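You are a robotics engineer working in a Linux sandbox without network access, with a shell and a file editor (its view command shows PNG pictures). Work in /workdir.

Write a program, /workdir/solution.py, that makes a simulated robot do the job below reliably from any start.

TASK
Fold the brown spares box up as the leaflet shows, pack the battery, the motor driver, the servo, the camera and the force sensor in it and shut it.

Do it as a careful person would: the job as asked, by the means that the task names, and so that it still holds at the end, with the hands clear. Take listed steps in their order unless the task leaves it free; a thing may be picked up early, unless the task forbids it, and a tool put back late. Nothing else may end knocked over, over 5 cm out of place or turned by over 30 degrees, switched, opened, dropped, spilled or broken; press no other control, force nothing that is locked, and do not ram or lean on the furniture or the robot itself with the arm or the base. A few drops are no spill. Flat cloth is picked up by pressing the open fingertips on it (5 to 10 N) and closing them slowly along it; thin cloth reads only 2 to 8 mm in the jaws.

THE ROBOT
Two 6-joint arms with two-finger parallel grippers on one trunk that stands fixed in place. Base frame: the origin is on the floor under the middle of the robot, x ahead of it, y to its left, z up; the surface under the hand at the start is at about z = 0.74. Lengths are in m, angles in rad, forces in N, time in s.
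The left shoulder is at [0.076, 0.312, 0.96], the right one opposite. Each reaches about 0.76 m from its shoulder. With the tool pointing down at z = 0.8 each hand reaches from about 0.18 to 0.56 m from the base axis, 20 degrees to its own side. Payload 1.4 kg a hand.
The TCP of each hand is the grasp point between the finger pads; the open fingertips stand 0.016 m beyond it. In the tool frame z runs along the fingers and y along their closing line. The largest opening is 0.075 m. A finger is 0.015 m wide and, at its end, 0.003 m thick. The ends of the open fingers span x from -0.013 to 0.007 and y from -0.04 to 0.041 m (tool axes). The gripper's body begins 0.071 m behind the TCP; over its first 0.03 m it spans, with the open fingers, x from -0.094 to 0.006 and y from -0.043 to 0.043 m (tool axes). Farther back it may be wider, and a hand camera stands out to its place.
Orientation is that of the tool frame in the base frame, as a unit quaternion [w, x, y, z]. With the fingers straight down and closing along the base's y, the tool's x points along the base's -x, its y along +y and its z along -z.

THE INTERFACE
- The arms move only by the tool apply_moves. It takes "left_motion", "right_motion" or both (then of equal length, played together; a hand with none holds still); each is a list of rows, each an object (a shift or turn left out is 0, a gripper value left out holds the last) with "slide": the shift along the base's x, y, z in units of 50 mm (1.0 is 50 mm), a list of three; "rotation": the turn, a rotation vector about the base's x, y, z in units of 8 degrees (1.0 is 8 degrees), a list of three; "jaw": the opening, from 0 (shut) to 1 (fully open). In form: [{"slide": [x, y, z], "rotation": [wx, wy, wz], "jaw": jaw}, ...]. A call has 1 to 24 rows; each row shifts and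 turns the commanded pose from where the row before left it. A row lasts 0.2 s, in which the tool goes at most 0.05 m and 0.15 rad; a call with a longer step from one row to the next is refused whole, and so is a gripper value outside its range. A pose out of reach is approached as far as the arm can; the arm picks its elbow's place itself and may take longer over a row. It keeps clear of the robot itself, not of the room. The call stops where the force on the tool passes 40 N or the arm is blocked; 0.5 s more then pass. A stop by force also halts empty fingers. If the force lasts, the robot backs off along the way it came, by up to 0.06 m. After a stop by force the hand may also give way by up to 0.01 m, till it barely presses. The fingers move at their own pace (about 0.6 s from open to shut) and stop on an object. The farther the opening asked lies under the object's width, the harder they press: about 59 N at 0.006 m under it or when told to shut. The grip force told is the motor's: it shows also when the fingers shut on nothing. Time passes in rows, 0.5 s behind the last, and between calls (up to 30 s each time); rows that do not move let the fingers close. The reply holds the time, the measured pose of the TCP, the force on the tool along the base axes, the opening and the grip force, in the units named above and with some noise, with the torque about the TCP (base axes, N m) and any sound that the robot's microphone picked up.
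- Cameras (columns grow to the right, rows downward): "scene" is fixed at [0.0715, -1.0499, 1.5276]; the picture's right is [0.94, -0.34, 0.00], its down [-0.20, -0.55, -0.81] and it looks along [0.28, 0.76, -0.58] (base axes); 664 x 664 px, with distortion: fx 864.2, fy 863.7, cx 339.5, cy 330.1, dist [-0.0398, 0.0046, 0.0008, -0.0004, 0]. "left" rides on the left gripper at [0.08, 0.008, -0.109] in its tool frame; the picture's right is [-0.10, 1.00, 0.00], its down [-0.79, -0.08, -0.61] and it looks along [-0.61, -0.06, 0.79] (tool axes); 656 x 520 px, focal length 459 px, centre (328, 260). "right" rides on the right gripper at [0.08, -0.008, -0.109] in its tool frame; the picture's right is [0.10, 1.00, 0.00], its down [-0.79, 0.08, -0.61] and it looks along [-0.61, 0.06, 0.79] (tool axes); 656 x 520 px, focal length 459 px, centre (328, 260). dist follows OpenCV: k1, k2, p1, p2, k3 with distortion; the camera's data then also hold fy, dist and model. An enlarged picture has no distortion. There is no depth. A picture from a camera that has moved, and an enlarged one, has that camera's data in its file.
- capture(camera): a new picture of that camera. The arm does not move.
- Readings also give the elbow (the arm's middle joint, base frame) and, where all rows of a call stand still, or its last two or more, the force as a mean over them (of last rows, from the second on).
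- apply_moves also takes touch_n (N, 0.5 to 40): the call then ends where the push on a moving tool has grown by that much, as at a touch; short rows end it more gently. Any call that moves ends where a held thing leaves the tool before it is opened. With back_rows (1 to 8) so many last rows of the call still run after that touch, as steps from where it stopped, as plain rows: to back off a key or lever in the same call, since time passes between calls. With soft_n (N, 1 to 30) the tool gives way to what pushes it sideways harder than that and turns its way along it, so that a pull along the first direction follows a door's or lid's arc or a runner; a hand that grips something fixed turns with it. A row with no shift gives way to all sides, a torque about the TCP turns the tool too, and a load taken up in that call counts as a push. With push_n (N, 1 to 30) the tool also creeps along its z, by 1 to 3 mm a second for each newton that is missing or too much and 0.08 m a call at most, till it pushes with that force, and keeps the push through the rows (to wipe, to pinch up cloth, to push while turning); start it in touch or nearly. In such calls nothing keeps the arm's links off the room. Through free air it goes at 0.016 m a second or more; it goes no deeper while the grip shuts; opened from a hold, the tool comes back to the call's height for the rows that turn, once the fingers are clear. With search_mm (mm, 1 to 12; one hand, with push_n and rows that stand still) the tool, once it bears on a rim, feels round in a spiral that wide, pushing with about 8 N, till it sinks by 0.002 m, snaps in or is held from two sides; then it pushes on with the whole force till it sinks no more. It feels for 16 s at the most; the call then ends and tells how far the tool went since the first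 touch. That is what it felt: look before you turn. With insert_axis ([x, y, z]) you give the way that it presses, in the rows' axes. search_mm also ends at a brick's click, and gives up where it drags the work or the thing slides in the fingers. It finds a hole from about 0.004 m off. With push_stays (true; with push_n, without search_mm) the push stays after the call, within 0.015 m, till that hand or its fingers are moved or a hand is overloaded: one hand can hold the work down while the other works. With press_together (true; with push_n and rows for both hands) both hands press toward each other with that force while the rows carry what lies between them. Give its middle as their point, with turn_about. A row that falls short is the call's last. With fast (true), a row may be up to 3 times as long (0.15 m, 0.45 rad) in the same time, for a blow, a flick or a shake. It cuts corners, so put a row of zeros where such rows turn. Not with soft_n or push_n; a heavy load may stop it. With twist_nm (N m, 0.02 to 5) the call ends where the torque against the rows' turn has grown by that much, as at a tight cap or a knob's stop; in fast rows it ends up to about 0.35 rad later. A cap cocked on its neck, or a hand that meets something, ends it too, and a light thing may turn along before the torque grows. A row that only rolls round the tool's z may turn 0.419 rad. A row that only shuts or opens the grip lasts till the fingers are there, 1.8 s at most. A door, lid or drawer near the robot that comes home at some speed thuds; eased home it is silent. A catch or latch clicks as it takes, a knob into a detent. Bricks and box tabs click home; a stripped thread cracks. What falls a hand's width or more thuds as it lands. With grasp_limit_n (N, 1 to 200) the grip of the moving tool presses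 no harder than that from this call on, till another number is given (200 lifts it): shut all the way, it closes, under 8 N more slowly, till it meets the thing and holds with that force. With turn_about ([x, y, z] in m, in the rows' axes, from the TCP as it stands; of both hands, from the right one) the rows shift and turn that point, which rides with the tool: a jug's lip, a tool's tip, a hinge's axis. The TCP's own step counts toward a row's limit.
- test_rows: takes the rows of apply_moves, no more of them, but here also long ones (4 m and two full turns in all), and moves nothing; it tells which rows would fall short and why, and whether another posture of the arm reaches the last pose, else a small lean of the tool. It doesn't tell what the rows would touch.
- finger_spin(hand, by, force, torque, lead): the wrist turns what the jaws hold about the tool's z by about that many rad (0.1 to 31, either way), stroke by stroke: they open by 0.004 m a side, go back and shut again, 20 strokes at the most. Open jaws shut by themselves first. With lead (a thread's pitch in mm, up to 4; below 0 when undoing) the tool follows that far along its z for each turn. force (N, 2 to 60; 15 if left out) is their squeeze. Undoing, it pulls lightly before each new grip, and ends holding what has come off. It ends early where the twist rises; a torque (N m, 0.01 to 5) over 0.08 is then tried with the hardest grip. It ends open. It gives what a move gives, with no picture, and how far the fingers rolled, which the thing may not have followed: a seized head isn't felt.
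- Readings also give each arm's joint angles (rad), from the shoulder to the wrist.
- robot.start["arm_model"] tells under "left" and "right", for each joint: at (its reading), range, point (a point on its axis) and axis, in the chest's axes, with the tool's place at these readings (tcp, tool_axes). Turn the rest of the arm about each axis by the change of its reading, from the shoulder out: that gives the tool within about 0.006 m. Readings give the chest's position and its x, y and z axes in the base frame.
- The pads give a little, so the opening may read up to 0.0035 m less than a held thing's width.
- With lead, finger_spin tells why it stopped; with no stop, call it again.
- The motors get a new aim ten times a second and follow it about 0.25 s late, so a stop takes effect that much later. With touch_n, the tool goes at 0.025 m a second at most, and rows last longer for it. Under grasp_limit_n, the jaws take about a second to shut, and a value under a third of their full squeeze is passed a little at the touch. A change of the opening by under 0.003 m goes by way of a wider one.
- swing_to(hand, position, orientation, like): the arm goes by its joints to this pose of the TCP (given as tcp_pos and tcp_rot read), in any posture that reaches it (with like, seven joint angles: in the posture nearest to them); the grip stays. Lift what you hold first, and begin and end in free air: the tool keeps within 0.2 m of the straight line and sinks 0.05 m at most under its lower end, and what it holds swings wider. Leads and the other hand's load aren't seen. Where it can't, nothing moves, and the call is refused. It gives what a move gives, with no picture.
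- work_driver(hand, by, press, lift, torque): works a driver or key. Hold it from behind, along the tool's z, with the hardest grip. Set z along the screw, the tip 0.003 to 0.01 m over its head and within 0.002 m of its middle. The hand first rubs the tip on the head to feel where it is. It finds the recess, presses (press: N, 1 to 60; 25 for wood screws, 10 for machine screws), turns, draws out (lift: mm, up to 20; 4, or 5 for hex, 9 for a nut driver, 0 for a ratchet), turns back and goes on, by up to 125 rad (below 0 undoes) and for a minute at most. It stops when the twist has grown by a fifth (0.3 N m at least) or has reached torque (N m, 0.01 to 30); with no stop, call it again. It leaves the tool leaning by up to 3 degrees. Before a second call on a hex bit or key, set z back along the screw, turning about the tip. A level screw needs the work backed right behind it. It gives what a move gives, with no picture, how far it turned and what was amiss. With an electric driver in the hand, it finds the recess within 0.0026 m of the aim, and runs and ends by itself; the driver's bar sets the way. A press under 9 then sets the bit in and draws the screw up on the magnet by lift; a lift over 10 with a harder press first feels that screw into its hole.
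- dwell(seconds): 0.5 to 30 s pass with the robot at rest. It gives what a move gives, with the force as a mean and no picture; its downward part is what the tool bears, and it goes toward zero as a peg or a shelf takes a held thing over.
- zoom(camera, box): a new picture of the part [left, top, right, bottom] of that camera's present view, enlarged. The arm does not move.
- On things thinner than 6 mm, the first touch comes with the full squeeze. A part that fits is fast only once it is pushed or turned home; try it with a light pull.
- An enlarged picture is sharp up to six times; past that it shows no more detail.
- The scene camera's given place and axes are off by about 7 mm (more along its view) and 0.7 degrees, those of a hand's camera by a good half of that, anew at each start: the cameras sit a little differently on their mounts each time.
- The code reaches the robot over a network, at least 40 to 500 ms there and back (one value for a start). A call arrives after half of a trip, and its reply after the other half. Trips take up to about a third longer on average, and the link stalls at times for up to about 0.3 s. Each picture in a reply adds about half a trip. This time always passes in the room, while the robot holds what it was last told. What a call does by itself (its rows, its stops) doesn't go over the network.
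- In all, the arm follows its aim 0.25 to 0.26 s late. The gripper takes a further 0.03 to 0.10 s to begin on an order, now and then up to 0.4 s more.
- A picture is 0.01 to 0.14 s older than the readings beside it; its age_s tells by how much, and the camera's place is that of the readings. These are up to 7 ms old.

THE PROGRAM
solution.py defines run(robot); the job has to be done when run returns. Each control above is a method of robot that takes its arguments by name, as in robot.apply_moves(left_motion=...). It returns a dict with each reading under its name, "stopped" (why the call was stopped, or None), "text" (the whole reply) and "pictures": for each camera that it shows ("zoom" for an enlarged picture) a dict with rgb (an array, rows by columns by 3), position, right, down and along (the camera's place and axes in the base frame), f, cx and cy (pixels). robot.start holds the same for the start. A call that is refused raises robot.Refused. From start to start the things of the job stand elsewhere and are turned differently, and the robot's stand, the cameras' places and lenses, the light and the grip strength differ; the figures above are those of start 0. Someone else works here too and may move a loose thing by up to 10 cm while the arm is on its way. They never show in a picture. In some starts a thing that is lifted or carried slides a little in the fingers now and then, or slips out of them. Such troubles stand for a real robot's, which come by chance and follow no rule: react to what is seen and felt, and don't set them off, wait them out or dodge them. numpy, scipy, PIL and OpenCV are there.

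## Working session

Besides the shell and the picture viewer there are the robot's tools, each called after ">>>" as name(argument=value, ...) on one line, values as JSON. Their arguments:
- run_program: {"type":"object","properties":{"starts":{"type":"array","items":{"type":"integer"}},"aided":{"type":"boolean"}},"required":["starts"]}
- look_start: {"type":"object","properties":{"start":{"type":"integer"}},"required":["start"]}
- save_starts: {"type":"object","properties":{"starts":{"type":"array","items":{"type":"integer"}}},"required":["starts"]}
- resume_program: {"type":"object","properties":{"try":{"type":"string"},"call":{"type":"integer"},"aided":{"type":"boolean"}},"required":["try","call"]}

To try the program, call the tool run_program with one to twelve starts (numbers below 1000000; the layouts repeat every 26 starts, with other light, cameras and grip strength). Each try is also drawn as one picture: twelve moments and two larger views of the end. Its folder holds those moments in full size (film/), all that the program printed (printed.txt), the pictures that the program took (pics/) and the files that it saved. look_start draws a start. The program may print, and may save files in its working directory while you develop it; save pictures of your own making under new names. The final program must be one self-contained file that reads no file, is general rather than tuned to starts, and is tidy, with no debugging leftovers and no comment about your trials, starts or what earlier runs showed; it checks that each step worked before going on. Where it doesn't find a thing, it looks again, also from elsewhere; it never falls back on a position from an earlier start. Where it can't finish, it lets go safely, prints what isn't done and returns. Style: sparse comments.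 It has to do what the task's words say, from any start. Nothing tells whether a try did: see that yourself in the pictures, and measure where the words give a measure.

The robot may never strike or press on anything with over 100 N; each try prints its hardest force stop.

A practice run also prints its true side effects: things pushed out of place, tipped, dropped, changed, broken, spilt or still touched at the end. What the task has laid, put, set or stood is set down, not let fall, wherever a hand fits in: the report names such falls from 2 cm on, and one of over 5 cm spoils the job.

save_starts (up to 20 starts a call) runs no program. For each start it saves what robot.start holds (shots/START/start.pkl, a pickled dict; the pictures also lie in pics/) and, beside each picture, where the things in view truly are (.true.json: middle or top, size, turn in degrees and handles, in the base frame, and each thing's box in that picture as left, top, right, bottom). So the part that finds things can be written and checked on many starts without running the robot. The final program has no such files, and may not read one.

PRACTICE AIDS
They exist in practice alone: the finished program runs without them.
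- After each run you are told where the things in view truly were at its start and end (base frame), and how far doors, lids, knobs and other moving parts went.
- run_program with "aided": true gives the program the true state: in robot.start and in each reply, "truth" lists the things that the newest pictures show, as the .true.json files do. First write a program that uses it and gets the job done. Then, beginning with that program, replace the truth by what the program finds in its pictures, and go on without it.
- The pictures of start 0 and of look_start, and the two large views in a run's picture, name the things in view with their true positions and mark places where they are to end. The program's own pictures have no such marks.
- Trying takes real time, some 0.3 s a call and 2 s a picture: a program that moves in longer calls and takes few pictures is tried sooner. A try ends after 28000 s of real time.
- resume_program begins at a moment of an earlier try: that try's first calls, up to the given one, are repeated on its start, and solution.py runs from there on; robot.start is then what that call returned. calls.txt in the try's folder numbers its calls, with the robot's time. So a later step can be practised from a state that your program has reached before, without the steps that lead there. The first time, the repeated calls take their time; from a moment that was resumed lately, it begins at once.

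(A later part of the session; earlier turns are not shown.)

```bash
cd /workdir && cat src/c_parts.py src/d_arm.py
```

```text
# The parts. Sizes and their places in the box are in mm.

FLAT = 0.4
COMPASS = np.c_[cosd(np.arange(0, 360, 10)), sind(np.arange(0, 360, 10))]


def prism(outline, height):
    return np.array([(x, y, z) for x, y in outline for z in (0, height)]) / 1000


def oblong(length, width):
    return [(x * (length - a) / 2, y * (width - b) / 2) for x in (-1, 1) for y in (-1, 1) for a, b in ((0, 3), (3, 0))]


class Part:
    """A loose part. It is found by its colour and placed by fitting its shape to the patch's outline."""

    flat = slot = None

    def __init__(self, name):
        self.name, self.size, self.pose, self.lying, self.packed = name, self.flat, None, False, False

    def shape(self, size):
        return prism(oblong(*size[:2]), size[2])

    def sizes(self):
        length, width, height = self.flat
        return (length, width, height), (length, height, width)

    def marked(self, view, patch, pose):
        return True

    def grips(self):
        """Cost, turn of the jaws against the part, and width between them."""
        length, width, _ = self.size
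        across = [(0, 0, width), (3 if length < 55 else 45, 90, length)]
        return [(cost + 1.3 * abs(skew), turned + half + skew, span / cosd(skew) + 16 * sind(abs(skew)))
                for cost, turned, span in across for half in (0, 180) for skew in (0, -10, 10, -20, 20) if span < 55 or not skew]

    def balls(self, pose=None):
        steps = [np.linspace(9 - side / 2, side / 2 - 9, int(side / 16) + 1) for side in self.size[:2]]
        points = np.array(list(itertools.product(*steps, {9, self.size[2] - 10}))) / 1000
        return np.insert(apply(self.pose if pose is None else pose, points), 3, 0.012, axis=1)

    def fit(self, view, border, size):
        """Misfit (mm) and pose for a patch's border. Where the patch is cut off, the part may reach farther."""
        farthest = border[np.argmax(border @ COMPASS.T, axis=0)]
        extent, clear = dot(farthest, COMPASS) + 1.5, view.shows(farthest + 3 * COMPASS)
        place, yaws = view.on_plane(farthest.mean(0), TABLE + size[2] / 2000) - (0, 0, size[2] / 2000), np.arange(0, 360, 2)
        turned = np.array([apply(rz(yaw), self.shape(size)) for yaw in yaws])
        for flatness in (10, FLAT):
            miss = extent - (view.project(turned + place) @ COMPASS.T).max(1)
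            slope = COMPASS @ (view.project(place + 0.001 * np.eye(3)[:2]) - view.project(place)).T
            sight = view.pose[:3, 3] - place
            effect = np.c_[slope, (extent - COMPASS @ view.project(place)) / sight[2] / 1000, np.ones(len(slope))]
            change = miss[:, clear] @ np.linalg.pinv(np.r_[effect[clear], [(0, 0, flatness, 0), (0, 0, 0, 3)]])[:, :-2].T
            rest = miss - change @ effect.T
            misfit = np.sqrt(np.mean(np.where(clear, rest, np.maximum(rest, 0)) ** 2, axis=1) + change[:, 2:] ** 2 @ (0.02, 0.12))
            best = np.argmin(misfit)
            place = place + change[best, :3] @ [(1, 0, 0), (0, 1, 0), sight / sight[2]] / 1000
        return misfit[best] / np.linalg.norm(slope, axis=1).max() + 3 * (1 - clear.mean()), shift(*place) @ rz(yaws[best])

    def sought(self, view):
        """The best match in the view, as (misfit, pose, size as it lies)."""
        matches = [(np.inf, None, None)]
        for mask in self.masks(view):
            for contour in cv2.findContours(grow(grow(mask & view.free, 1), -1).astype(np.uint8), cv2.RETR_LIST, cv2.CHAIN_APPROX_SIMPLE)[0]:
                hull = cv2.convexHull(contour)
                border = hull[:, 0] + 0.5
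                if -cv2.contourArea(contour, oriented=True) < max(250, 0.7 * cv2.contourArea(hull)):
                    continue
                ground = view.on_plane(border, TABLE + 0.01)
                x, y, _ = ground.mean(0)
                if not (0.025 < np.ptp(ground, axis=0).max() < 0.12 and 0.15 < x < 0.85 and abs(y) < 0.7):
                    continue
                patch = grow(cv2.fillConvexPoly(np.zeros(mask.shape, np.uint8), hull, 1), -3)
                for odd, size in enumerate(self.sizes()):
                    misfit, pose = self.fit(view, border, size)
                    moved = 1 if self.pose is None else np.linalg.norm(gap(self.pose, pose)[:2])
                    plain = not (patch.any() and self.marked(view, patch, pose))
                    matches.append((misfit + 0.6 * odd + plain * min(0.2 + 6 * moved, 3), pose, size))
        return min(matches, key=lambda match: match[0])


class Battery(Part):
    flat, slot = (65, 33, 15), (35, 36, 0)

    def masks(self, view):
        return [(view.tint > 0.7) & (view.hue > 0.69) & (view.hue < 0.95)]


class Driver(Part):
    flat, slot = (50, 36, 15.5), (2, -28, 90)

    def masks(self, view):
        return [(view.tint > 0.65) & (view.hue < 0.27)]


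class Servo(Part):
    flat, slot = (41, 34, 18.5), (-40, 35, 0)

    def shape(self, size):
        return prism(oblong(*size[:2]) + [(-27, 10), (27, 10)] * (size == self.flat), size[2])

    def grips(self):
        return [(cost + 25, turned, span + 14) if abs(sind(turned)) > 0.7 else (cost, turned, span + 4) for cost, turned, span in super().grips()]

    def masks(self, view):
        return [view.tint < -0.5]

    def marked(self, view, patch, pose):
        return 0.03 < np.mean((view.tint[patch] > -0.3) & (view.level[patch] > 85)) < 0.4


class Camera(Part):
    flat, slot = (42, 36, 13.5), (50, -27, 90)

    def masks(self, view):
        return [(view.level < limit) & (np.abs(view.tint) < 0.4) for limit in (58, 80)]

    def marked(self, view, patch, pose):
        return 0.02 < np.mean(view.level[patch] > 2 * np.median(view.level[patch])) < 0.25


class Sensor(Part):
    flat, slot = (44, 44, 19), (-48, -26, 0)

    def shape(self, size):
        return prism(22 * COMPASS[::2], 19)

    def sizes(self):
        return [self.flat]

    def grips(self):
        return [(0, turned, 44) for turned in range(0, 360, 15)]

    def balls(self, pose=None):
        return np.insert(apply(self.pose if pose is None else pose, np.insert(0.011 * COMPASS[::4], 2, 0.009, axis=1)), 3, 0.012, axis=1)

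    def masks(self, view):
        return [(blur(view.tint, 1.5) < limit) & (view.tint > -0.3) & (view.level > 45) for limit in (-0.04, -0.02, 0.2)]

    def marked(self, view, patch, pose):
        """Looks for the circle of six holes, and centres the pose on it."""
        depth = cv2.morphologyEx(np.log(view.level), cv2.MORPH_BLACKHAT, np.ones((13, 13), np.uint8))
        spots = np.argwhere(patch & (depth > 0.1) & (depth == cv2.dilate(depth, np.ones((7, 7), np.uint8))))
        spots = view.on_plane(spots[:, ::-1] + 0.5, TABLE + 0.019)[:, :2]
        for a, b in itertools.combinations(spots, 2):
            if abs(np.linalg.norm(a - b) - 0.03) < 0.003:
                due = (a + b) / 2 + COMPASS[::6] @ [(a - b) / 2, (a - b)[::-1] * (-0.5, 0.5)]
                if np.sum(np.linalg.norm(due[:, None] - spots, axis=2).min(1) < 0.0022) >= 5:
                    pose[:2, 3] = (a + b) / 2
                    return True
        return False


KINDS = {"battery": Battery, "motor driver": Driver, "servo": Servo, "camera": Camera, "force sensor": Sensor}


# The arms. Poses are those of the fingertips' middle, with the tool's axes.

DOWN = ry(180)
TIP = mm(z=16)
LOW = np.array([-148, -88, 28, -88, -88, -118])
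HIGH = np.array([148, 118, 175, 88, 88, 118])
STIFFNESS = np.array([250, 230, 190, 19, 19, 11])
SAG = np.array([0.04, 0.1, 0.3])
# Spread of the errors: joint zeros, shoulder place, camera place and turn, sag.
SPREAD = np.r_[[2.0] * 6, [0.008] * 3, [0.004] * 3, [0.008] * 3, 0.7 * SAG]
# Balls (x, y, z, radius) that cover a finger and the rest of the hand.
FINGER_BALLS = np.array([(0, 2, -6, 6), (2, 4, -16, 7), (-9, 2, -16, 6), (0, 6, -30, 9), (-16, 2, -30, 7), (-2, 9, -46, 12),
                         (-24, 3, -46, 9), (-4, 11, -68, 15), (-32, 6, -68, 14)])
HAND_BALLS = np.array([(-20, 25, -105, 25), (-20, -25, -105, 25), (-68, 25, -105, 25), (-68, -25, -105, 25),
                       (-44, 0, -145, 33), (-44, 0, -185, 38), (40, 0, -130, 10), (88, 0, -135, 18)])


class Stopped(Failed):
    pass


class OutOfReach(Failed):
    pass


def links(side, q):
    shoulder = shift(0.06, 0.3 * side, 0.96) @ rz(q[0]) @ shift(0.02) @ ry(q[1])
    elbow = shoulder @ shift(z=0.264) @ ry(q[2] - 90)
    wrist = elbow @ shift(0.245, 0, 0.06) @ ry(q[3])
    cross = wrist @ shift(0.074) @ rz(-q[4])
    return np.array([shoulder, elbow, wrist, cross, cross @ rx(q[5]) @ shift(0.1663, 0, -0.044) @ ry(90)])


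def joints(side, tcp):
    w = apply(tcp, (-0.044, 0, -0.1663)) - (0.06, 0.3 * side, 0.96)
    q0 = atand(w[1], w[0])
    local = rz(-q0) @ tcp
    z = local[:3, 2]
    pitch, q4 = atand(-z[2], z[0]), -atand(z[1], np.hypot(z[0], z[2]))
    y = (rz(q4) @ ry(-pitch) @ local)[:3, 1]
    r, h = np.hypot(w[0], w[1]) - 0.02 - 0.074 * cosd(pitch), w[2] + 0.074 * sind(pitch)
    a, b, d = 0.264, np.hypot(0.245, 0.06), np.hypot(r, h)
    q1 = atand(r, h) - np.degrees(np.arccos(np.clip((a * a + d * d - b * b) / (2 * a * d), -1, 1)))
    bend = np.degrees(np.arccos(np.clip((d * d - a * a - b * b) / (2 * a * b), -1, 1)))
    q2 = bend + atand(0.06, 0.245)
    return np.array([q0, q1, q2, pitch - q1 - q2 + 90, q4, atand(y[2], y[1])])


def sag_torques(side, q):
    r = links(side, np.r_[0, q[1:]])[:, 0, 3]
    places = np.array([(r[0] + r[1]) / 2, (r[1] + r[2]) / 2, r[3] + 0.45 * (r[3] - r[2])])
    return np.array([np.array([12.8, 8.8, 13.9])[i:] @ (places[i:] - r[i]) for i in range(3)])


def apart(balls, others):
    distance = np.linalg.norm(balls[:, None, :3] - others[None, :, :3], axis=2)
    return (distance - balls[:, None, 3] - others[None, :, 3]).min()


class Arm:
    def __init__(self, rig, name):
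        self.rig, self.name, self.side = rig, name, 1 if name == "left" else -1
        self.errors, self.bias = np.zeros(len(SPREAD)), np.zeros(3)
        self.load = self.hold = None
        self.mount = inv(self.read()) @ View(rig.robot.start["pictures"][name]).pose
        self.opening = min(75.0, self.width)
        self.restart()

    def restart(self):
        self.sent, self.goal, self.push, self.rows = self.read(), self.pose, np.zeros(3), []

    def resync(self):
        """At rest in free air the reading tells where the command stands, which a stop may have shifted."""
        lag = np.linalg.norm(gap(self.sent, self.read()) * (1, 1, 1, 0.1, 0.1, 0.1))
        if not self.push.any() and np.linalg.norm(self.force) < 12:
            self.sent = blend(self.sent, self.read(), 1 if lag > 0.009 else 0.15)

    def read(self):
        w, *v = self.rig.readings[f"{self.name}_tcp_rot"]
        return frame(expm(unit(v) * 2 * np.arctan2(np.linalg.norm(v), w)), self.rig.readings[f"{self.name}_tcp_pos"])

    @property
    def pose(self):
        return shift(*self.bias) @ self.true(self.read(), self.errors)

    @property
    def width(self):
        return self.rig.readings[f"{self.name}_grip_width"] * 1000

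    @property
    def force(self):
        return np.array(self.rig.readings[f"{self.name}_ft_force"])

    def drift(self, q, errors):
        return errors[:6] + np.r_[0, (SAG + errors[15:]) * sag_torques(self.side, q), 0, 0]

    def true(self, tcp, errors):
        q = joints(self.side, tcp)
        return shift(*errors[6:9]) @ links(self.side, q + self.drift(q, errors))[-1] @ TIP

    def camera(self, errors):
        return inv(TIP) @ nudged(self.mount, errors[9:15])

    def posture(self, pose):
        q = joints(self.side, shift(*-self.errors[6:9] - self.bias) @ pose @ inv(TIP))
        return q - self.drift(q, self.errors)

    def placed(self, q):
        return shift(*self.errors[6:9] + self.bias) @ links(self.side, q + self.drift(q, self.errors))[-1] @ TIP

    def believed(self, pose):
        return links(self.side, self.posture(pose))[-1] @ TIP

    def slack(self, pose):
        q = self.posture(pose)
        return min((q - LOW).min(), (HIGH - q).min(), (q[2] - LOW[2] - 5) / 2)

    def balls(self, pose, opening=None):
        finger = FINGER_BALLS + (0, (self.opening if opening is None else opening) / 2, 0, 0)
        hand = np.r_[finger, finger * (1, -1, 1, 1), HAND_BALLS] / 1000
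        _, elbow, wrist, _, _ = links(self.side, joints(self.side, pose @ inv(TIP)))
        forearm = np.r_[np.linspace(wrist[:3, 3], elbow[:3, 3], 5), [apply(wrist, (0.07, 0, 0.06))]]
        load = self.load.balls(pose @ inv(self.hold.frame())) if self.load else np.zeros((0, 4))
        return np.r_[load, np.c_[apply(pose, hand[:, :3]), hand[:, 3]], np.c_[forearm, [0.042] * 6]]

    def order(self, pose, push):
        """The command that takes the tip to the pose and makes the soft joints push there."""
        q = self.posture(pose)
        if push.any():
            tips = np.array([(links(self.side, q + step)[-1] @ TIP)[:3, 3] for step in np.r_[[[0] * 6], np.eye(6) / 100]])
            q = q + np.degrees((tips[1:] - tips[0]) / np.radians(0.01) @ push / STIFFNESS)
        q[1] -= max(0, LOW[2] - q[2]) / 2
        return links(self.side, np.clip(q, LOW, HIGH))[-1]

    def to(self, *poses, speed=0.17, push=(0, 0, 0)):
        """Queues an eased motion through the poses; the push (N) builds up on the way to the first."""
        poses = [self.goal, *poses]
        pushes = np.r_[[self.push], np.broadcast_to(push, (len(poses) - 1, 3))]
        steps = np.array([gap(a, b) for a, b in zip(poses, poses[1:])])
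        changes = [steps[:, :3] / speed, steps[:, 3:] / 0.66, np.diff(pushes, axis=0) / 60]
        times = np.r_[0, np.cumsum(np.linalg.norm(changes, axis=2).max(0) + 1e-6)]
        pace = np.convolve(np.ones(int(np.ceil(times[-1] / ROW))), np.ones(1 + int(speed / 0.05)))
        for place in np.interp(np.cumsum(pace) / pace.sum() * times[-1], times, np.arange(len(poses))):
            i = min(int(place), len(steps) - 1)
            s = place - i
            self.rows.append((nudged(poses[i], s * steps[i]), (1 - s) * pushes[i] + s * pushes[i + 1], self.opening))
        self.goal, self.push = poses[-1], pushes[-1]
        return self

    def step(self, pose):
        self.goal = pose
        return self.wait(1)

    def land(self, pose):
        return self.to(mm(z=8) @ pose, speed=0.14).to(pose, speed=0.021)

    def press(self, newtons):
        return self.to(self.goal, speed=0.05, push=(0, 0, -newtons))

    def jaw(self, opening, rows=0):
        self.opening = float(np.clip(opening, 0, 75))
        return self.wait(rows)

    def wait(self, rows):
        self.rows += [(self.goal, self.push, self.opening)] * rows
        return self

    def go(self, **options):
        self.rig.play(**options)
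        return self

    def take(self, count):
        rows = []
        for pose, push, opening in self.rows[:count]:
            step = gap(self.sent, self.order(pose, push))
            step /= max(1, np.linalg.norm(step[:3]) / 0.049, np.linalg.norm(step[3:]) / 0.148)
            self.sent = nudged(self.sent, step)
            rows.append({"slide": (step[:3] / 0.05).tolist(), "rotation": (np.degrees(step[3:]) / 8).tolist(), "jaw": opening / 75})
        return rows

    def view(self):
        view = View(self.rig.robot.capture(camera=self.name)["pictures"][self.name])
        view.arm, view.tcp, view.opening = self, view.pose @ inv(self.mount), self.width
        self.aim(view)
        mate = self.rig.other(self)
        view.hide(mate.balls(mate.pose))
        return view

    def aim(self, view):
        tip = self.true(view.tcp, self.errors)
        view.pose = tip @ self.camera(self.errors)
        view.hide_hand(tip, view.opening)

    def trust(self, view):
        """Takes over where the fitted view says the tip is."""
        bias = gap(self.true(view.tcp, self.errors), view.pose @ inv(self.camera(self.errors)))[:3]
        self.goal, self.bias = shift(*bias - self.bias) @ self.goal, bias

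    def tip_pixels(self, view, errors):
        tips = apply(inv(self.camera(errors)), [(0.006, s * (view.opening / 2000 + 0.0019), 0) for s in (-1, 1)])
        return view.centre + view.focal * tips[:, :2] / tips[:, 2:]


class Rig:
    def __init__(self, robot):
        self.robot, self.readings, self.clicks = robot, {}, 0
        self.note(robot.start)
        self.left, self.right = self.arms = Arm(self, "left"), Arm(self, "right")

    def other(self, arm):
        return self.left if arm is self.right else self.right

    def note(self, reply):
        self.readings.update(reply, pictures=None)
        self.clicks += reply.get("text", "").count("click")

    def play(self, **options):
        """Runs what both arms have queued. Card easing in the jaws stops a call, too, but not the motion."""
        arms = [arm for arm in self.arms if arm.rows or arm.push.any()]
        left = max((len(arm.rows) for arm in arms), default=0)
        for arm in arms:
            arm.wait(left - len(arm.rows))
        while left:
            count = int(np.ceil(left / np.ceil(left / 24)))
            reply = self.robot.apply_moves(**{f"{arm.name}_motion": arm.take(count) for arm in arms}, **options)
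            self.note(reply)
            trouble = reply["stopped"] or "hand out of reach" in reply["text"] and "an arm fell short"
            eased = re.search(r"row (\d+).*held thing left", reply["text"])
            if trouble and (self.left.load or self.right.load or not eased):
                for arm in self.arms:
                    arm.restart()
                raise Stopped(trouble)
            count = max(1, int(eased[1])) if eased else count
            left -= count
            for arm in self.arms:
                arm.rows, arm.sent = arm.rows[count:], arm.read() if eased else arm.sent

    def rest(self, seconds):
        self.note(self.robot.dwell(seconds=seconds))

    def calibrate(self, pose, views):
        """Fits the arms' errors to views fitted to the blank at that pose, and returns the corrected pose."""
        noise = np.diag(np.r_[[0.0006] * 3, [0.002] * 3] ** 2)
        whiten = [np.linalg.inv(np.linalg.cholesky(view.covariance[:6, :6] + noise)) for view in views]

        def unpacked(x):
            return dict(zip(self.arms, x[:-3].reshape(2, -1) * SPREAD)), shift(*x[-3:-1] / 20) @ pose @ rz(10 * x[-1])

        def misses(x):
            errors, box = unpacked(x)
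            result = []
            for view, weights in zip(views, whiten):
                arm = view.arm
                result += [*weights @ gap(arm.true(view.tcp, errors[arm]) @ arm.camera(errors[arm]), box @ view.in_box)]
                for seen, due in zip(view.tips, arm.tip_pixels(view, errors[arm])):
                    result += [] if seen is None else [*(seen - due) / 0.7]
            return np.r_[x, 2.5 * np.arcsinh(np.array(result) / 2.5)]

        guess = np.r_[self.left.errors / SPREAD, self.right.errors / SPREAD, np.zeros(3)]
        errors, box = unpacked(least_squares(misses, guess, method="lm", ftol=1e-3).x)
        for arm in self.arms:
            arm.errors, arm.bias = errors[arm], np.zeros(3)
            arm.goal = arm.true(arm.sent, arm.errors)
        return box
```

```bash
cd /workdir && cat src/e_bench.py src/f_move.py
```

```text
# The bench: what is where, how to get about without touching it, and how to look at it.

BODY = np.array([(-1, -0.4, 0.8), (0.168, 0.4, 0.87)])
LOOKOUTS = [(0.27, 0.3, 0, 0), (0.37, 0.28, -65, 0), (0.42, 0.28, 0, 24), (0.36, 0.28, 80, 0), (0.24, 0.3, 100, 12),
            (0.47, 0.28, 80, 12), (0.47, 0.28, 0, 24), (0.47, 0.2, 0, 24), (0.36, 0.28, -100, 0), (0.24, 0.3, -60, 24)]
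PART_GRIP = 30


def off_block(balls, block):
    outside = np.maximum(block[0] - balls[:, :3], balls[:, :3] - block[1])
    return (np.linalg.norm(np.maximum(outside, 0), axis=1) + np.minimum(outside.max(1), 0) - balls[:, 3]).min()


def as_balls(points, radius):
    return np.insert(np.reshape(points, (-1, 3)), 3, radius, axis=1)


def tilted(pose, toward, deg):
    """The pose with the hand leaning about the tip toward a heading."""
    return frame((rz(toward) @ ry(deg) @ rz(-toward) @ pose)[:3, :3], pose[:3, 3])


def height(pose):
    return (pose[2, 3] - TABLE) * 1000


class Sighting:
    """What a fitted view tells about its arm's errors."""

    def __init__(self, view, box):
        self.arm, self.tcp, self.opening, self.covariance = view.arm, view.tcp, view.opening, view.covariance
        self.centre, self.focal, self.in_box = view.centre, view.focal, inv(box.pose) @ view.pose
        self.tips = [view.fingertip(guess) if view.opening > 45 else None for guess in self.arm.tip_pixels(view, self.arm.errors)]


class Bench:
    def __init__(self, robot):
        self.rig = Rig(robot)
        self.left, self.right = self.arms = self.rig.arms
        self.parts = [kind(name) for name, kind in KINDS.items()]
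        self.box, self.lost, self.blocks = None, False, []

    def clearance(self, arm, pose, opening=None, cloud=None, other=True):
        balls = arm.balls(pose, opening)
        believed = arm.balls(arm.believed(pose), opening)
        gaps = [off_block(believed, BODY), *(off_block(balls, block) for block in self.blocks)]
        gaps += [apart(balls, part.balls()) for part in self.parts if part.lying]
        gaps += [z - radius - TABLE for _, _, z, radius in balls[balls[:, 3] > 0.016]]
        if cloud is not None:
            gaps += [apart(balls, as_balls(cloud, 0.003))]
        if other:
            mate = self.rig.other(arm)
            gaps += [apart(believed, mate.balls(mate.believed(mate.goal))) - 0.02]
        return min(gaps)

    def standing(self, later=()):
        cloud = np.unique(np.r_[self.box.cloud(), self.box.cloud(later)], axis=0)
        return np.r_[cloud[cloud[:, 2] > TABLE + 0.008], [(0, 0, 0)]]

    def possible(self, arm, pose, opening, other=True, cloud=None):
        other = other and self.rig.other(arm).push.any()
        return arm.slack(pose) > 1.5 and self.clearance(arm, pose, opening, cloud, other) > 0.003

    def within_reach(self, arm, pose):
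        shoulder = atand(0.3 * arm.side - pose[1, 3], 0.06 - pose[0, 3])
        leans = [tilted(pose, shoulder, lean) for lean in (0, 8, 16, -8, 24, -16, 32, 40, 50, 60, 75)]
        return max(leans, key=lambda leaning: min(arm.slack(leaning), 2))

    def route(self, arm, goal):
        """The lowest way to the goal that keeps clear, and by how much it fails to."""
        cloud = self.box.cloud() if self.box else None
        wanted = min(0.014, *(self.clearance(arm, pose, cloud=cloud) - 0.002 for pose in (arm.goal, goal)))
        routes = []
        for floor, outward in [(floor, outward) for outward in (0, 0.06) for floor in (0, 50, 80, 110, 150, 200, 250)]:
            ends = [arm.posture(self.within_reach(arm, mm(z=max(0, floor - height(pose))) @ shift(outward) @ pose))
                    for pose in (arm.goal, goal)]
            steps = 2 + int(np.abs(ends[1] - ends[0]).max() / 6)
            way = [arm.placed(q) for q in np.linspace(*ends, steps)] + [goal]
            checked = way + [blend(arm.goal, way[0], 0.5), blend(way[-2], goal, 0.5)]
            routes.append((max(0, wanted - min(self.clearance(arm, pose, cloud=cloud) for pose in checked)), way))
            if not routes[-1][0]:
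                break
        return min(routes, key=lambda route: route[0])

    def travel(self, arm, goal, *later):
        """Queues the way to the goal. The other hand first makes room for it and for the later poses."""
        lack, way = self.route(arm, goal)
        mate = self.rig.other(arm)
        if not mate.push.any() and min(apart(arm.balls(pose), mate.balls(mate.goal)) for pose in (*way, *later)) < 0.06:
            self.park(mate).go()
            lack, way = self.route(arm, goal)
        if lack > 0.012:
            raise Failed(f"no clear way for the {arm.name} hand")
        return arm.to(*way, speed=0.23)

    def park(self, arm):
        return arm.to(*self.route(arm, on_table(0.3, 0.37 * arm.side) @ mm(z=200) @ DOWN)[1], speed=0.23)

    def scene(self):
        return View(self.rig.robot.capture(camera="scene")["pictures"]["scene"])

    def glance(self, arm):
        """Ends the queued motion, takes a picture and notes the parts that it shows."""
        self.rig.play()
        arm.resync()
        view = arm.view()
        view.parts = []
        for part in self.parts:
            misfit, pose, size = part.sought(view)
            if misfit < 1.9 and part not in (self.left.load, self.right.load):
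                part.pose, part.size, part.lying = pose, size, True
                view.parts.append(part)
        for balls in [part.balls() for part in self.parts if part.lying] + [arm.balls(arm.pose)[:-32]] * bool(arm.load):
            view.hide(balls)
        return view

    def look(self, arm, spread=0.012, swing=4):
        """Also updates the box and the hand's place from the picture."""
        view = self.glance(arm)
        self.lost = not self.box.track(view, spread, swing)
        if not self.lost:
            arm.trust(view)
        return view

    def confirm(self, arm):
        """Looks just before a touch and gives the step up if the box is not where it was planned for."""
        before = self.box.pose
        self.look(arm)
        moved = gap(before, self.box.pose)
        if self.lost or np.linalg.norm(moved[:3]) > 0.018 or abs(moved[5]) > 0.1:
            self.lost = True
            raise Stopped("the box has moved")

    def vantage(self, arm, point, above, tried, across):
        """Cost and pose of the handiest new place from which the hand's camera shows the point, not looking across."""
        shoulder, now = atand(0.3 * arm.side - point[1], 0.06 - point[0]), arm.posture(arm.goal)
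        poses = [(lean, tilted(shift(*point), shoulder, lean) @ rz(yaw) @ mm(-0.9 * above, 0, above) @ DOWN)
                 for yaw in range(0, 360, 20) for lean in (0, 12, 24, 36)]
        costs = [lean + np.abs(arm.posture(pose) - now).max() / 3 + 60 * abs(pose[:3, 0] @ across)
                 + sum(80 * max(0, pose[:3, 0] @ old[:3, 0]) ** 3 for old in tried) for lean, pose in poses]
        cloud = self.box.cloud()
        for i in np.argsort(costs):
            if height(poses[i][1]) > 45 and self.possible(arm, poses[i][1], 75, cloud=cloud + (0, 0, 0.012)):
                return costs[i], poses[i][1]
        return np.inf, None

    def face(self, point, above, tried, across=(0, 0, 0)):
        """Brings a free hand's camera to bear on the point, from another side than those tried."""
        offers = [(*self.vantage(arm, point, above, tried, across), arm) for arm in self.arms if not arm.load]
        _, pose, arm = min(offers, key=lambda offer: offer[0] + 100 * offer[2].push.any())
        if pose is None:
            raise Failed("no camera can be brought there")
        tried.append(pose)
        self.let_go(arm)
        return self.travel(arm, pose).jaw(75, 1)

    def let_go(self, arm):
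        if arm.push.any():
            arm.to(mm(z=40) @ arm.goal).go()

    def measured(self, name="base"):
        """The angle of a crease, after as many looks as it takes to see it."""
        box, tried = self.box, []
        while self.lost or name in box.unseen:
            if len(tried) == 6:
                raise Failed(f"the box's {name} is not to be seen")
            if len(tried) >= 2 and name in box.unseen:
                box.doubt[name] = 30
            if self.lost:
                self.look(self.face(box.middle("base"), 130, tried), *((0.11, 30) if len(tried) > 1 else (0.03, 8)))
            else:
                self.look(self.face(box.middle(name), 75, tried, across=box.hinge(name)[:3, 0] * ("ear" not in name)))
        return box.angle[name]

    def back_off(self):
        self.lost = True
        for _ in range(3):
            for arm in self.arms:
                rise = max(80 - height(arm.goal), 25 * (height(arm.goal) < 125))
                arm.jaw(0 if arm.load else arm.width + 12, 1).to(self.within_reach(arm, mm(z=rise) @ arm.goal), speed=0.1)
            with contextlib.suppress(Stopped):
                self.rig.play()
                break
        for arm in self.arms:
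            arm.resync()
            if arm.load and arm.width < 12:
                arm.load.pose, arm.load = on_table(*arm.pose[:2, 3]), None
            arm.wait(1).go(grasp_limit_n=PART_GRIP if arm.load else 200)

    def overlook(self, x, y, yaw, lean):
        for arm in self.arms:
            pose = tilted(on_table(x, y * arm.side, yaw * arm.side) @ mm(z=215) @ DOWN, 180, lean)
            lack, way = self.route(arm.jaw(0 if arm.load else 75), self.within_reach(arm, pose))
            if lack < 0.01 and self.possible(arm, way[-1], 75):
                arm.to(*way, speed=0.23)
        return [self.glance(arm) for arm in self.arms]

    def search(self, parts):
        for lookout in LOOKOUTS[2:] + LOOKOUTS[:2]:
            if not all(part.lying for part in parts):
                self.overlook(*lookout)
        for part in parts:
            if not part.lying:
                raise Failed(f"the {part.name} is not to be seen")

    def survey(self):
        views = [View(self.rig.robot.start["pictures"]["scene"]), *self.overlook(*LOOKOUTS[0])]
        for lookout in LOOKOUTS[1:]:
            views += self.overlook(*lookout)
            score, pose = find_blank(views)
            if score > 0.5:
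                break
        else:
            raise Failed("the blank is not to be seen")
        self.box = Box(pose)
        x, y, _ = apply(pose, (0, 0.07, 0))
        for ahead, z, yaw, lean, opening in ((-0.06, 90, 0, -10, 75), (0, 120, 75, 12, 52), (0, 110, -75, -5, 75)):
            for arm in self.arms:
                place = on_table(np.clip(x, 0.39, 0.45) + ahead, np.clip(y, -0.05, 0.08) + 0.15 * arm.side - 0.03 * sind(yaw))
                arm.jaw(opening).to(self.within_reach(arm, place @ mm(z=z) @ rx(lean) @ rz(yaw) @ DOWN), speed=0.23)
            views += [self.glance(arm) for arm in self.arms]
        self.calibrate(views[1:])
        for part in self.parts:
            part.pose = None
            misfit, pose, size = min((part.sought(view) for view in views[1:]), key=lambda match: match[0])
            part.lying = misfit < 1.9
            if part.lying:
                part.pose, part.size = pose, size
        self.search(self.parts)

    def calibrate(self, views):
        for spread, swing, camera, reaches in ((0.06, 12, (0.015, 4), (25, 25, 15, 10, 6, 4, 3, 3)),
                                               (0.02, 3, (0.015, 4), (15, 10, 6, 4, 3, 3))):
            pose, good = self.box.pose, []
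            for view in views:
                self.box.pose = pose
                view.arm.aim(view)
                self.box.fit(view, spread, swing, camera, reaches)
                due, found = self.box.fit(view, 1e-4, 0.01, camera, (3,))
                if found.sum() > max(60, 0.8 * due.sum()):
                    good.append(Sighting(view, self.box))
            if min(sum(view.arm is arm for view in good) for arm in self.arms) < 1:
                raise Failed("the blank's edges are not to be seen")
            self.box.pose = self.rig.calibrate(pose, good)
        for view in views:
            view.free[3:-3, 3:-3] = True
            view.arm.aim(view)


# Moving parts.

class Hold:
    """How the jaws sit on a part: their turn against it, the width between them and the hand's lean."""

    def __init__(self, turned, span, pitch, sway):
        self.turned, self.span, self.pitch, self.sway = turned, span, pitch, sway
        self.opening = min(75, span + 24)

    def frame(self, shut=True, righted=0.0):
        """The hand in the part's frame. Shutting squares the part in the jaws; righting the hand tilts the part."""
        low = 1 + 6 * sind(abs(self.pitch)) + self.opening / 2 * sind(abs(self.sway))
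        turned, sway = (90 * round(self.turned / 90), 0) if shut else (self.turned, self.sway)
        centre = mm(z=8 + 24 * sind(abs(self.pitch) * righted))
        return centre @ rz(turned) @ ry(self.pitch * (1 - righted)) @ rx(sway) @ DOWN @ mm(z=(8 - low) / cosd(self.pitch))


class Mover(Bench):
    def awkwardness(self, arm, pose, above, opening, cloud):
        slack = min(arm.slack(pose), arm.slack(above))
        if slack < 2:
            return np.inf
        return max(0, 8 - slack) + 3000 * max(0, 0.005 - self.clearance(arm, pose, opening, cloud, False))

    def best_release(self, arm, hold, places, cloud):
        best = (np.inf, None, None)
        for (cost, place), righted in itertools.product(places, (0, 0.5, 1) if hold.pitch else (0,)):
            cost, pose = cost + abs(hold.pitch) * righted, place @ hold.frame(righted=righted)
            if cost < best[0]:
                cost += self.awkwardness(arm, pose, mm(z=72) @ pose, hold.span + 6, cloud)
                best = min(best, (cost, pose, place), key=lambda entry: entry[0])
        return best

    def best_grasp(self, part, places):
        cloud, best, releases, part.lying = self.standing(), (np.inf, None, None), {}, False
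        holds = sorted((cost + 0.6 * abs(pitch) + 2 * abs(sway), turned, span, pitch, sway) for (cost, turned, span), pitch, sway
                       in itertools.product(part.grips(), (0, -12, 12, -22, 22, -30, 30, -37, 37), (0, -8, 8)))
        for (cost, *style), arm in itertools.product(holds, self.arms):
            if cost > best[0] - 20:
                break
            hold = Hold(*style)
            pose = part.pose @ hold.frame(shut=False)
            cost += self.awkwardness(arm, pose, pose @ mm(z=-48), hold.opening, cloud)
            cost += min(np.abs(arm.posture(pose @ mm(z=-48)) - arm.posture(arm.goal)).max() / 4, 20)
            if cost < best[0]:
                key = arm, round(hold.turned / 90) % 4, hold.pitch
                if key not in releases:
                    releases[key] = self.best_release(arm, hold, places, cloud)[0]
                best = min(best, (cost + releases[key], arm, hold), key=lambda entry: entry[0])
        part.lying = True
        if best[1] is None:
            raise Failed(f"the {part.name} is out of reach")
        return best[1:]

    def locate(self, part):
        part.lying, tried = False, []
        for above in (110, 150, 150):
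            if not part.lying:
                self.glance(self.face(part.pose[:3, 3], above, tried))
        self.search([part])

    def pick(self, part, places):
        """Looks from just over the part until it lies as planned, and takes it up."""
        seen = False
        for _ in range(6):
            if not part.lying:
                self.locate(part)
            arm, hold = self.best_grasp(part, places)
            grasp = part.pose @ hold.frame(shut=False)
            if seen and np.linalg.norm(gap(arm.goal, grasp @ mm(z=-48)) * (1, 1, 1, 0.06, 0.06, 0.06)) < 0.022:
                break
            view = self.glance(self.travel(arm.jaw(75), grasp @ mm(z=-48), grasp))
            arm.trust(view)
            seen = part.lying = part in view.parts
        else:
            raise Stopped(f"the {part.name} does not lie still")
        print('pick', part.name, arm.name, part.pose[:2, 3] * 1000, heading(part.pose), vars(hold))
        part.lying = False
        arm.jaw(hold.opening).to(grasp @ mm(z=-30), grasp @ mm(z=-7), speed=0.1).to(grasp, speed=0.03, push=(0, 0, -3)).go()
        arm.jaw(0, 1).go(grasp_limit_n=PART_GRIP)
        if arm.width < 14:
            raise Stopped(f"the jaws missed the {part.name}")
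        arm.load, arm.hold, hold.span = part, hold, arm.width + 2
        return arm.to(grasp @ mm(z=-36), speed=0.1).go()

    def carry(self, arm, goal):
        """Goes round the far side of the lid, so that the part stays over the bench."""
        to_box, far = inv(self.box.pose), np.sign(self.box.pose[0, 0])
        (x, y, _), (_, goal_y, _) = 1000 * apply(to_box, [arm.goal[:3, 3], goal[:3, 3]])
        if self.box.locked and y > 110 > goal_y:
            corners = [(x, max(y, 335), 40), (150 * far, 335, 40)] if x * far < 120 else []
            for corner in [*corners, (150 * far, 70, 72)]:
                point = apply(self.box.pose, np.array(corner) / 1000)
                there, then = (atand(y - 0.3 * arm.side, x - 0.06) for x, y, _ in (point, goal[:3, 3]))
                self.travel(arm, self.within_reach(arm, frame((rz(there - then) @ goal)[:3, :3], point)))
        return self.travel(arm, goal).go()

    def put(self, arm, places, in_box):
        part, before = arm.load, self.box.pose
        arm.load = None
        _, pose, place = self.best_release(arm, arm.hold, places, self.standing())
        arm.load = part
        if pose is None:
            raise Failed(f"there is no place for the {part.name} within reach")
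        self.carry(arm, mm(z=72 if in_box else 36) @ pose)
        if in_box:
            self.confirm(arm)
            pose, place = (self.box.pose @ inv(before) @ T for T in (pose, place))
        if arm.width < 12:
            raise Stopped(f"the {part.name} has slipped")
        arm.to(mm(z=55 if in_box else 30) @ pose).to(mm(z=14) @ pose, speed=0.09).to(pose, speed=0.03).go()
        arm.load, part.pose, part.lying = None, place, True
        arm.jaw(arm.width + 10, 1).wait(1).to(pose @ mm(z=-26), mm(z=72) @ pose, speed=0.1).go(grasp_limit_n=200)

    def move(self, part, places, in_box=False):
        arm = next((arm for arm in self.arms if arm.load is part), None) or self.pick(part, places)
        self.put(arm, places, in_box)
        return arm

    def slots(self, part):
        """Places in the box for a part, with their cost, around its own and clear of those packed."""
        x, y, yaw = part.slot
        places = []
        for turned in (0, 180, 90, 270):
            offers = []
            for right, back in itertools.product(range(-12, 13, 4), repeat=2):
                place = mm(x + right, y + back, 4) @ rz(yaw + turned)
                over = np.abs(1000 * apply(place, part.shape(part.size))[:, :2] - (0, 2)) - (72, 62)
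                gaps = [apart(part.balls(self.box.pose @ place), other.balls()) for other in self.parts if other.packed and other is not part]
                cost = 0.6 * np.hypot(right, back) + 4 * max(0, over.max()) + 3000 * max(0, 0.002 - min(gaps, default=1))
                offers.append((cost + abs(sind(turned)) * (part.size[0] - part.size[1]), self.box.pose @ place))
            places += sorted(offers, key=lambda offer: offer[0])[:5]
        return sorted(places, key=lambda offer: offer[0])

    def inside(self, part):
        return part.lying and np.all(np.abs((inv(self.box.pose) @ part.pose)[:2, 3]) < (0.064, 0.054))

    def pack(self, part):
        self.measured()
        if not part.lying and part not in (self.left.load, self.right.load):
            self.locate(part)
        if not self.inside(part):
            arm = self.move(part, self.slots(part), in_box=True)
            view = self.look(arm.jaw(75, 1))
            print('packed', [(p.name, (inv(self.box.pose) @ p.pose)[:2, 3] * 1000) for p in view.parts])
        part.packed = self.inside(part)
```

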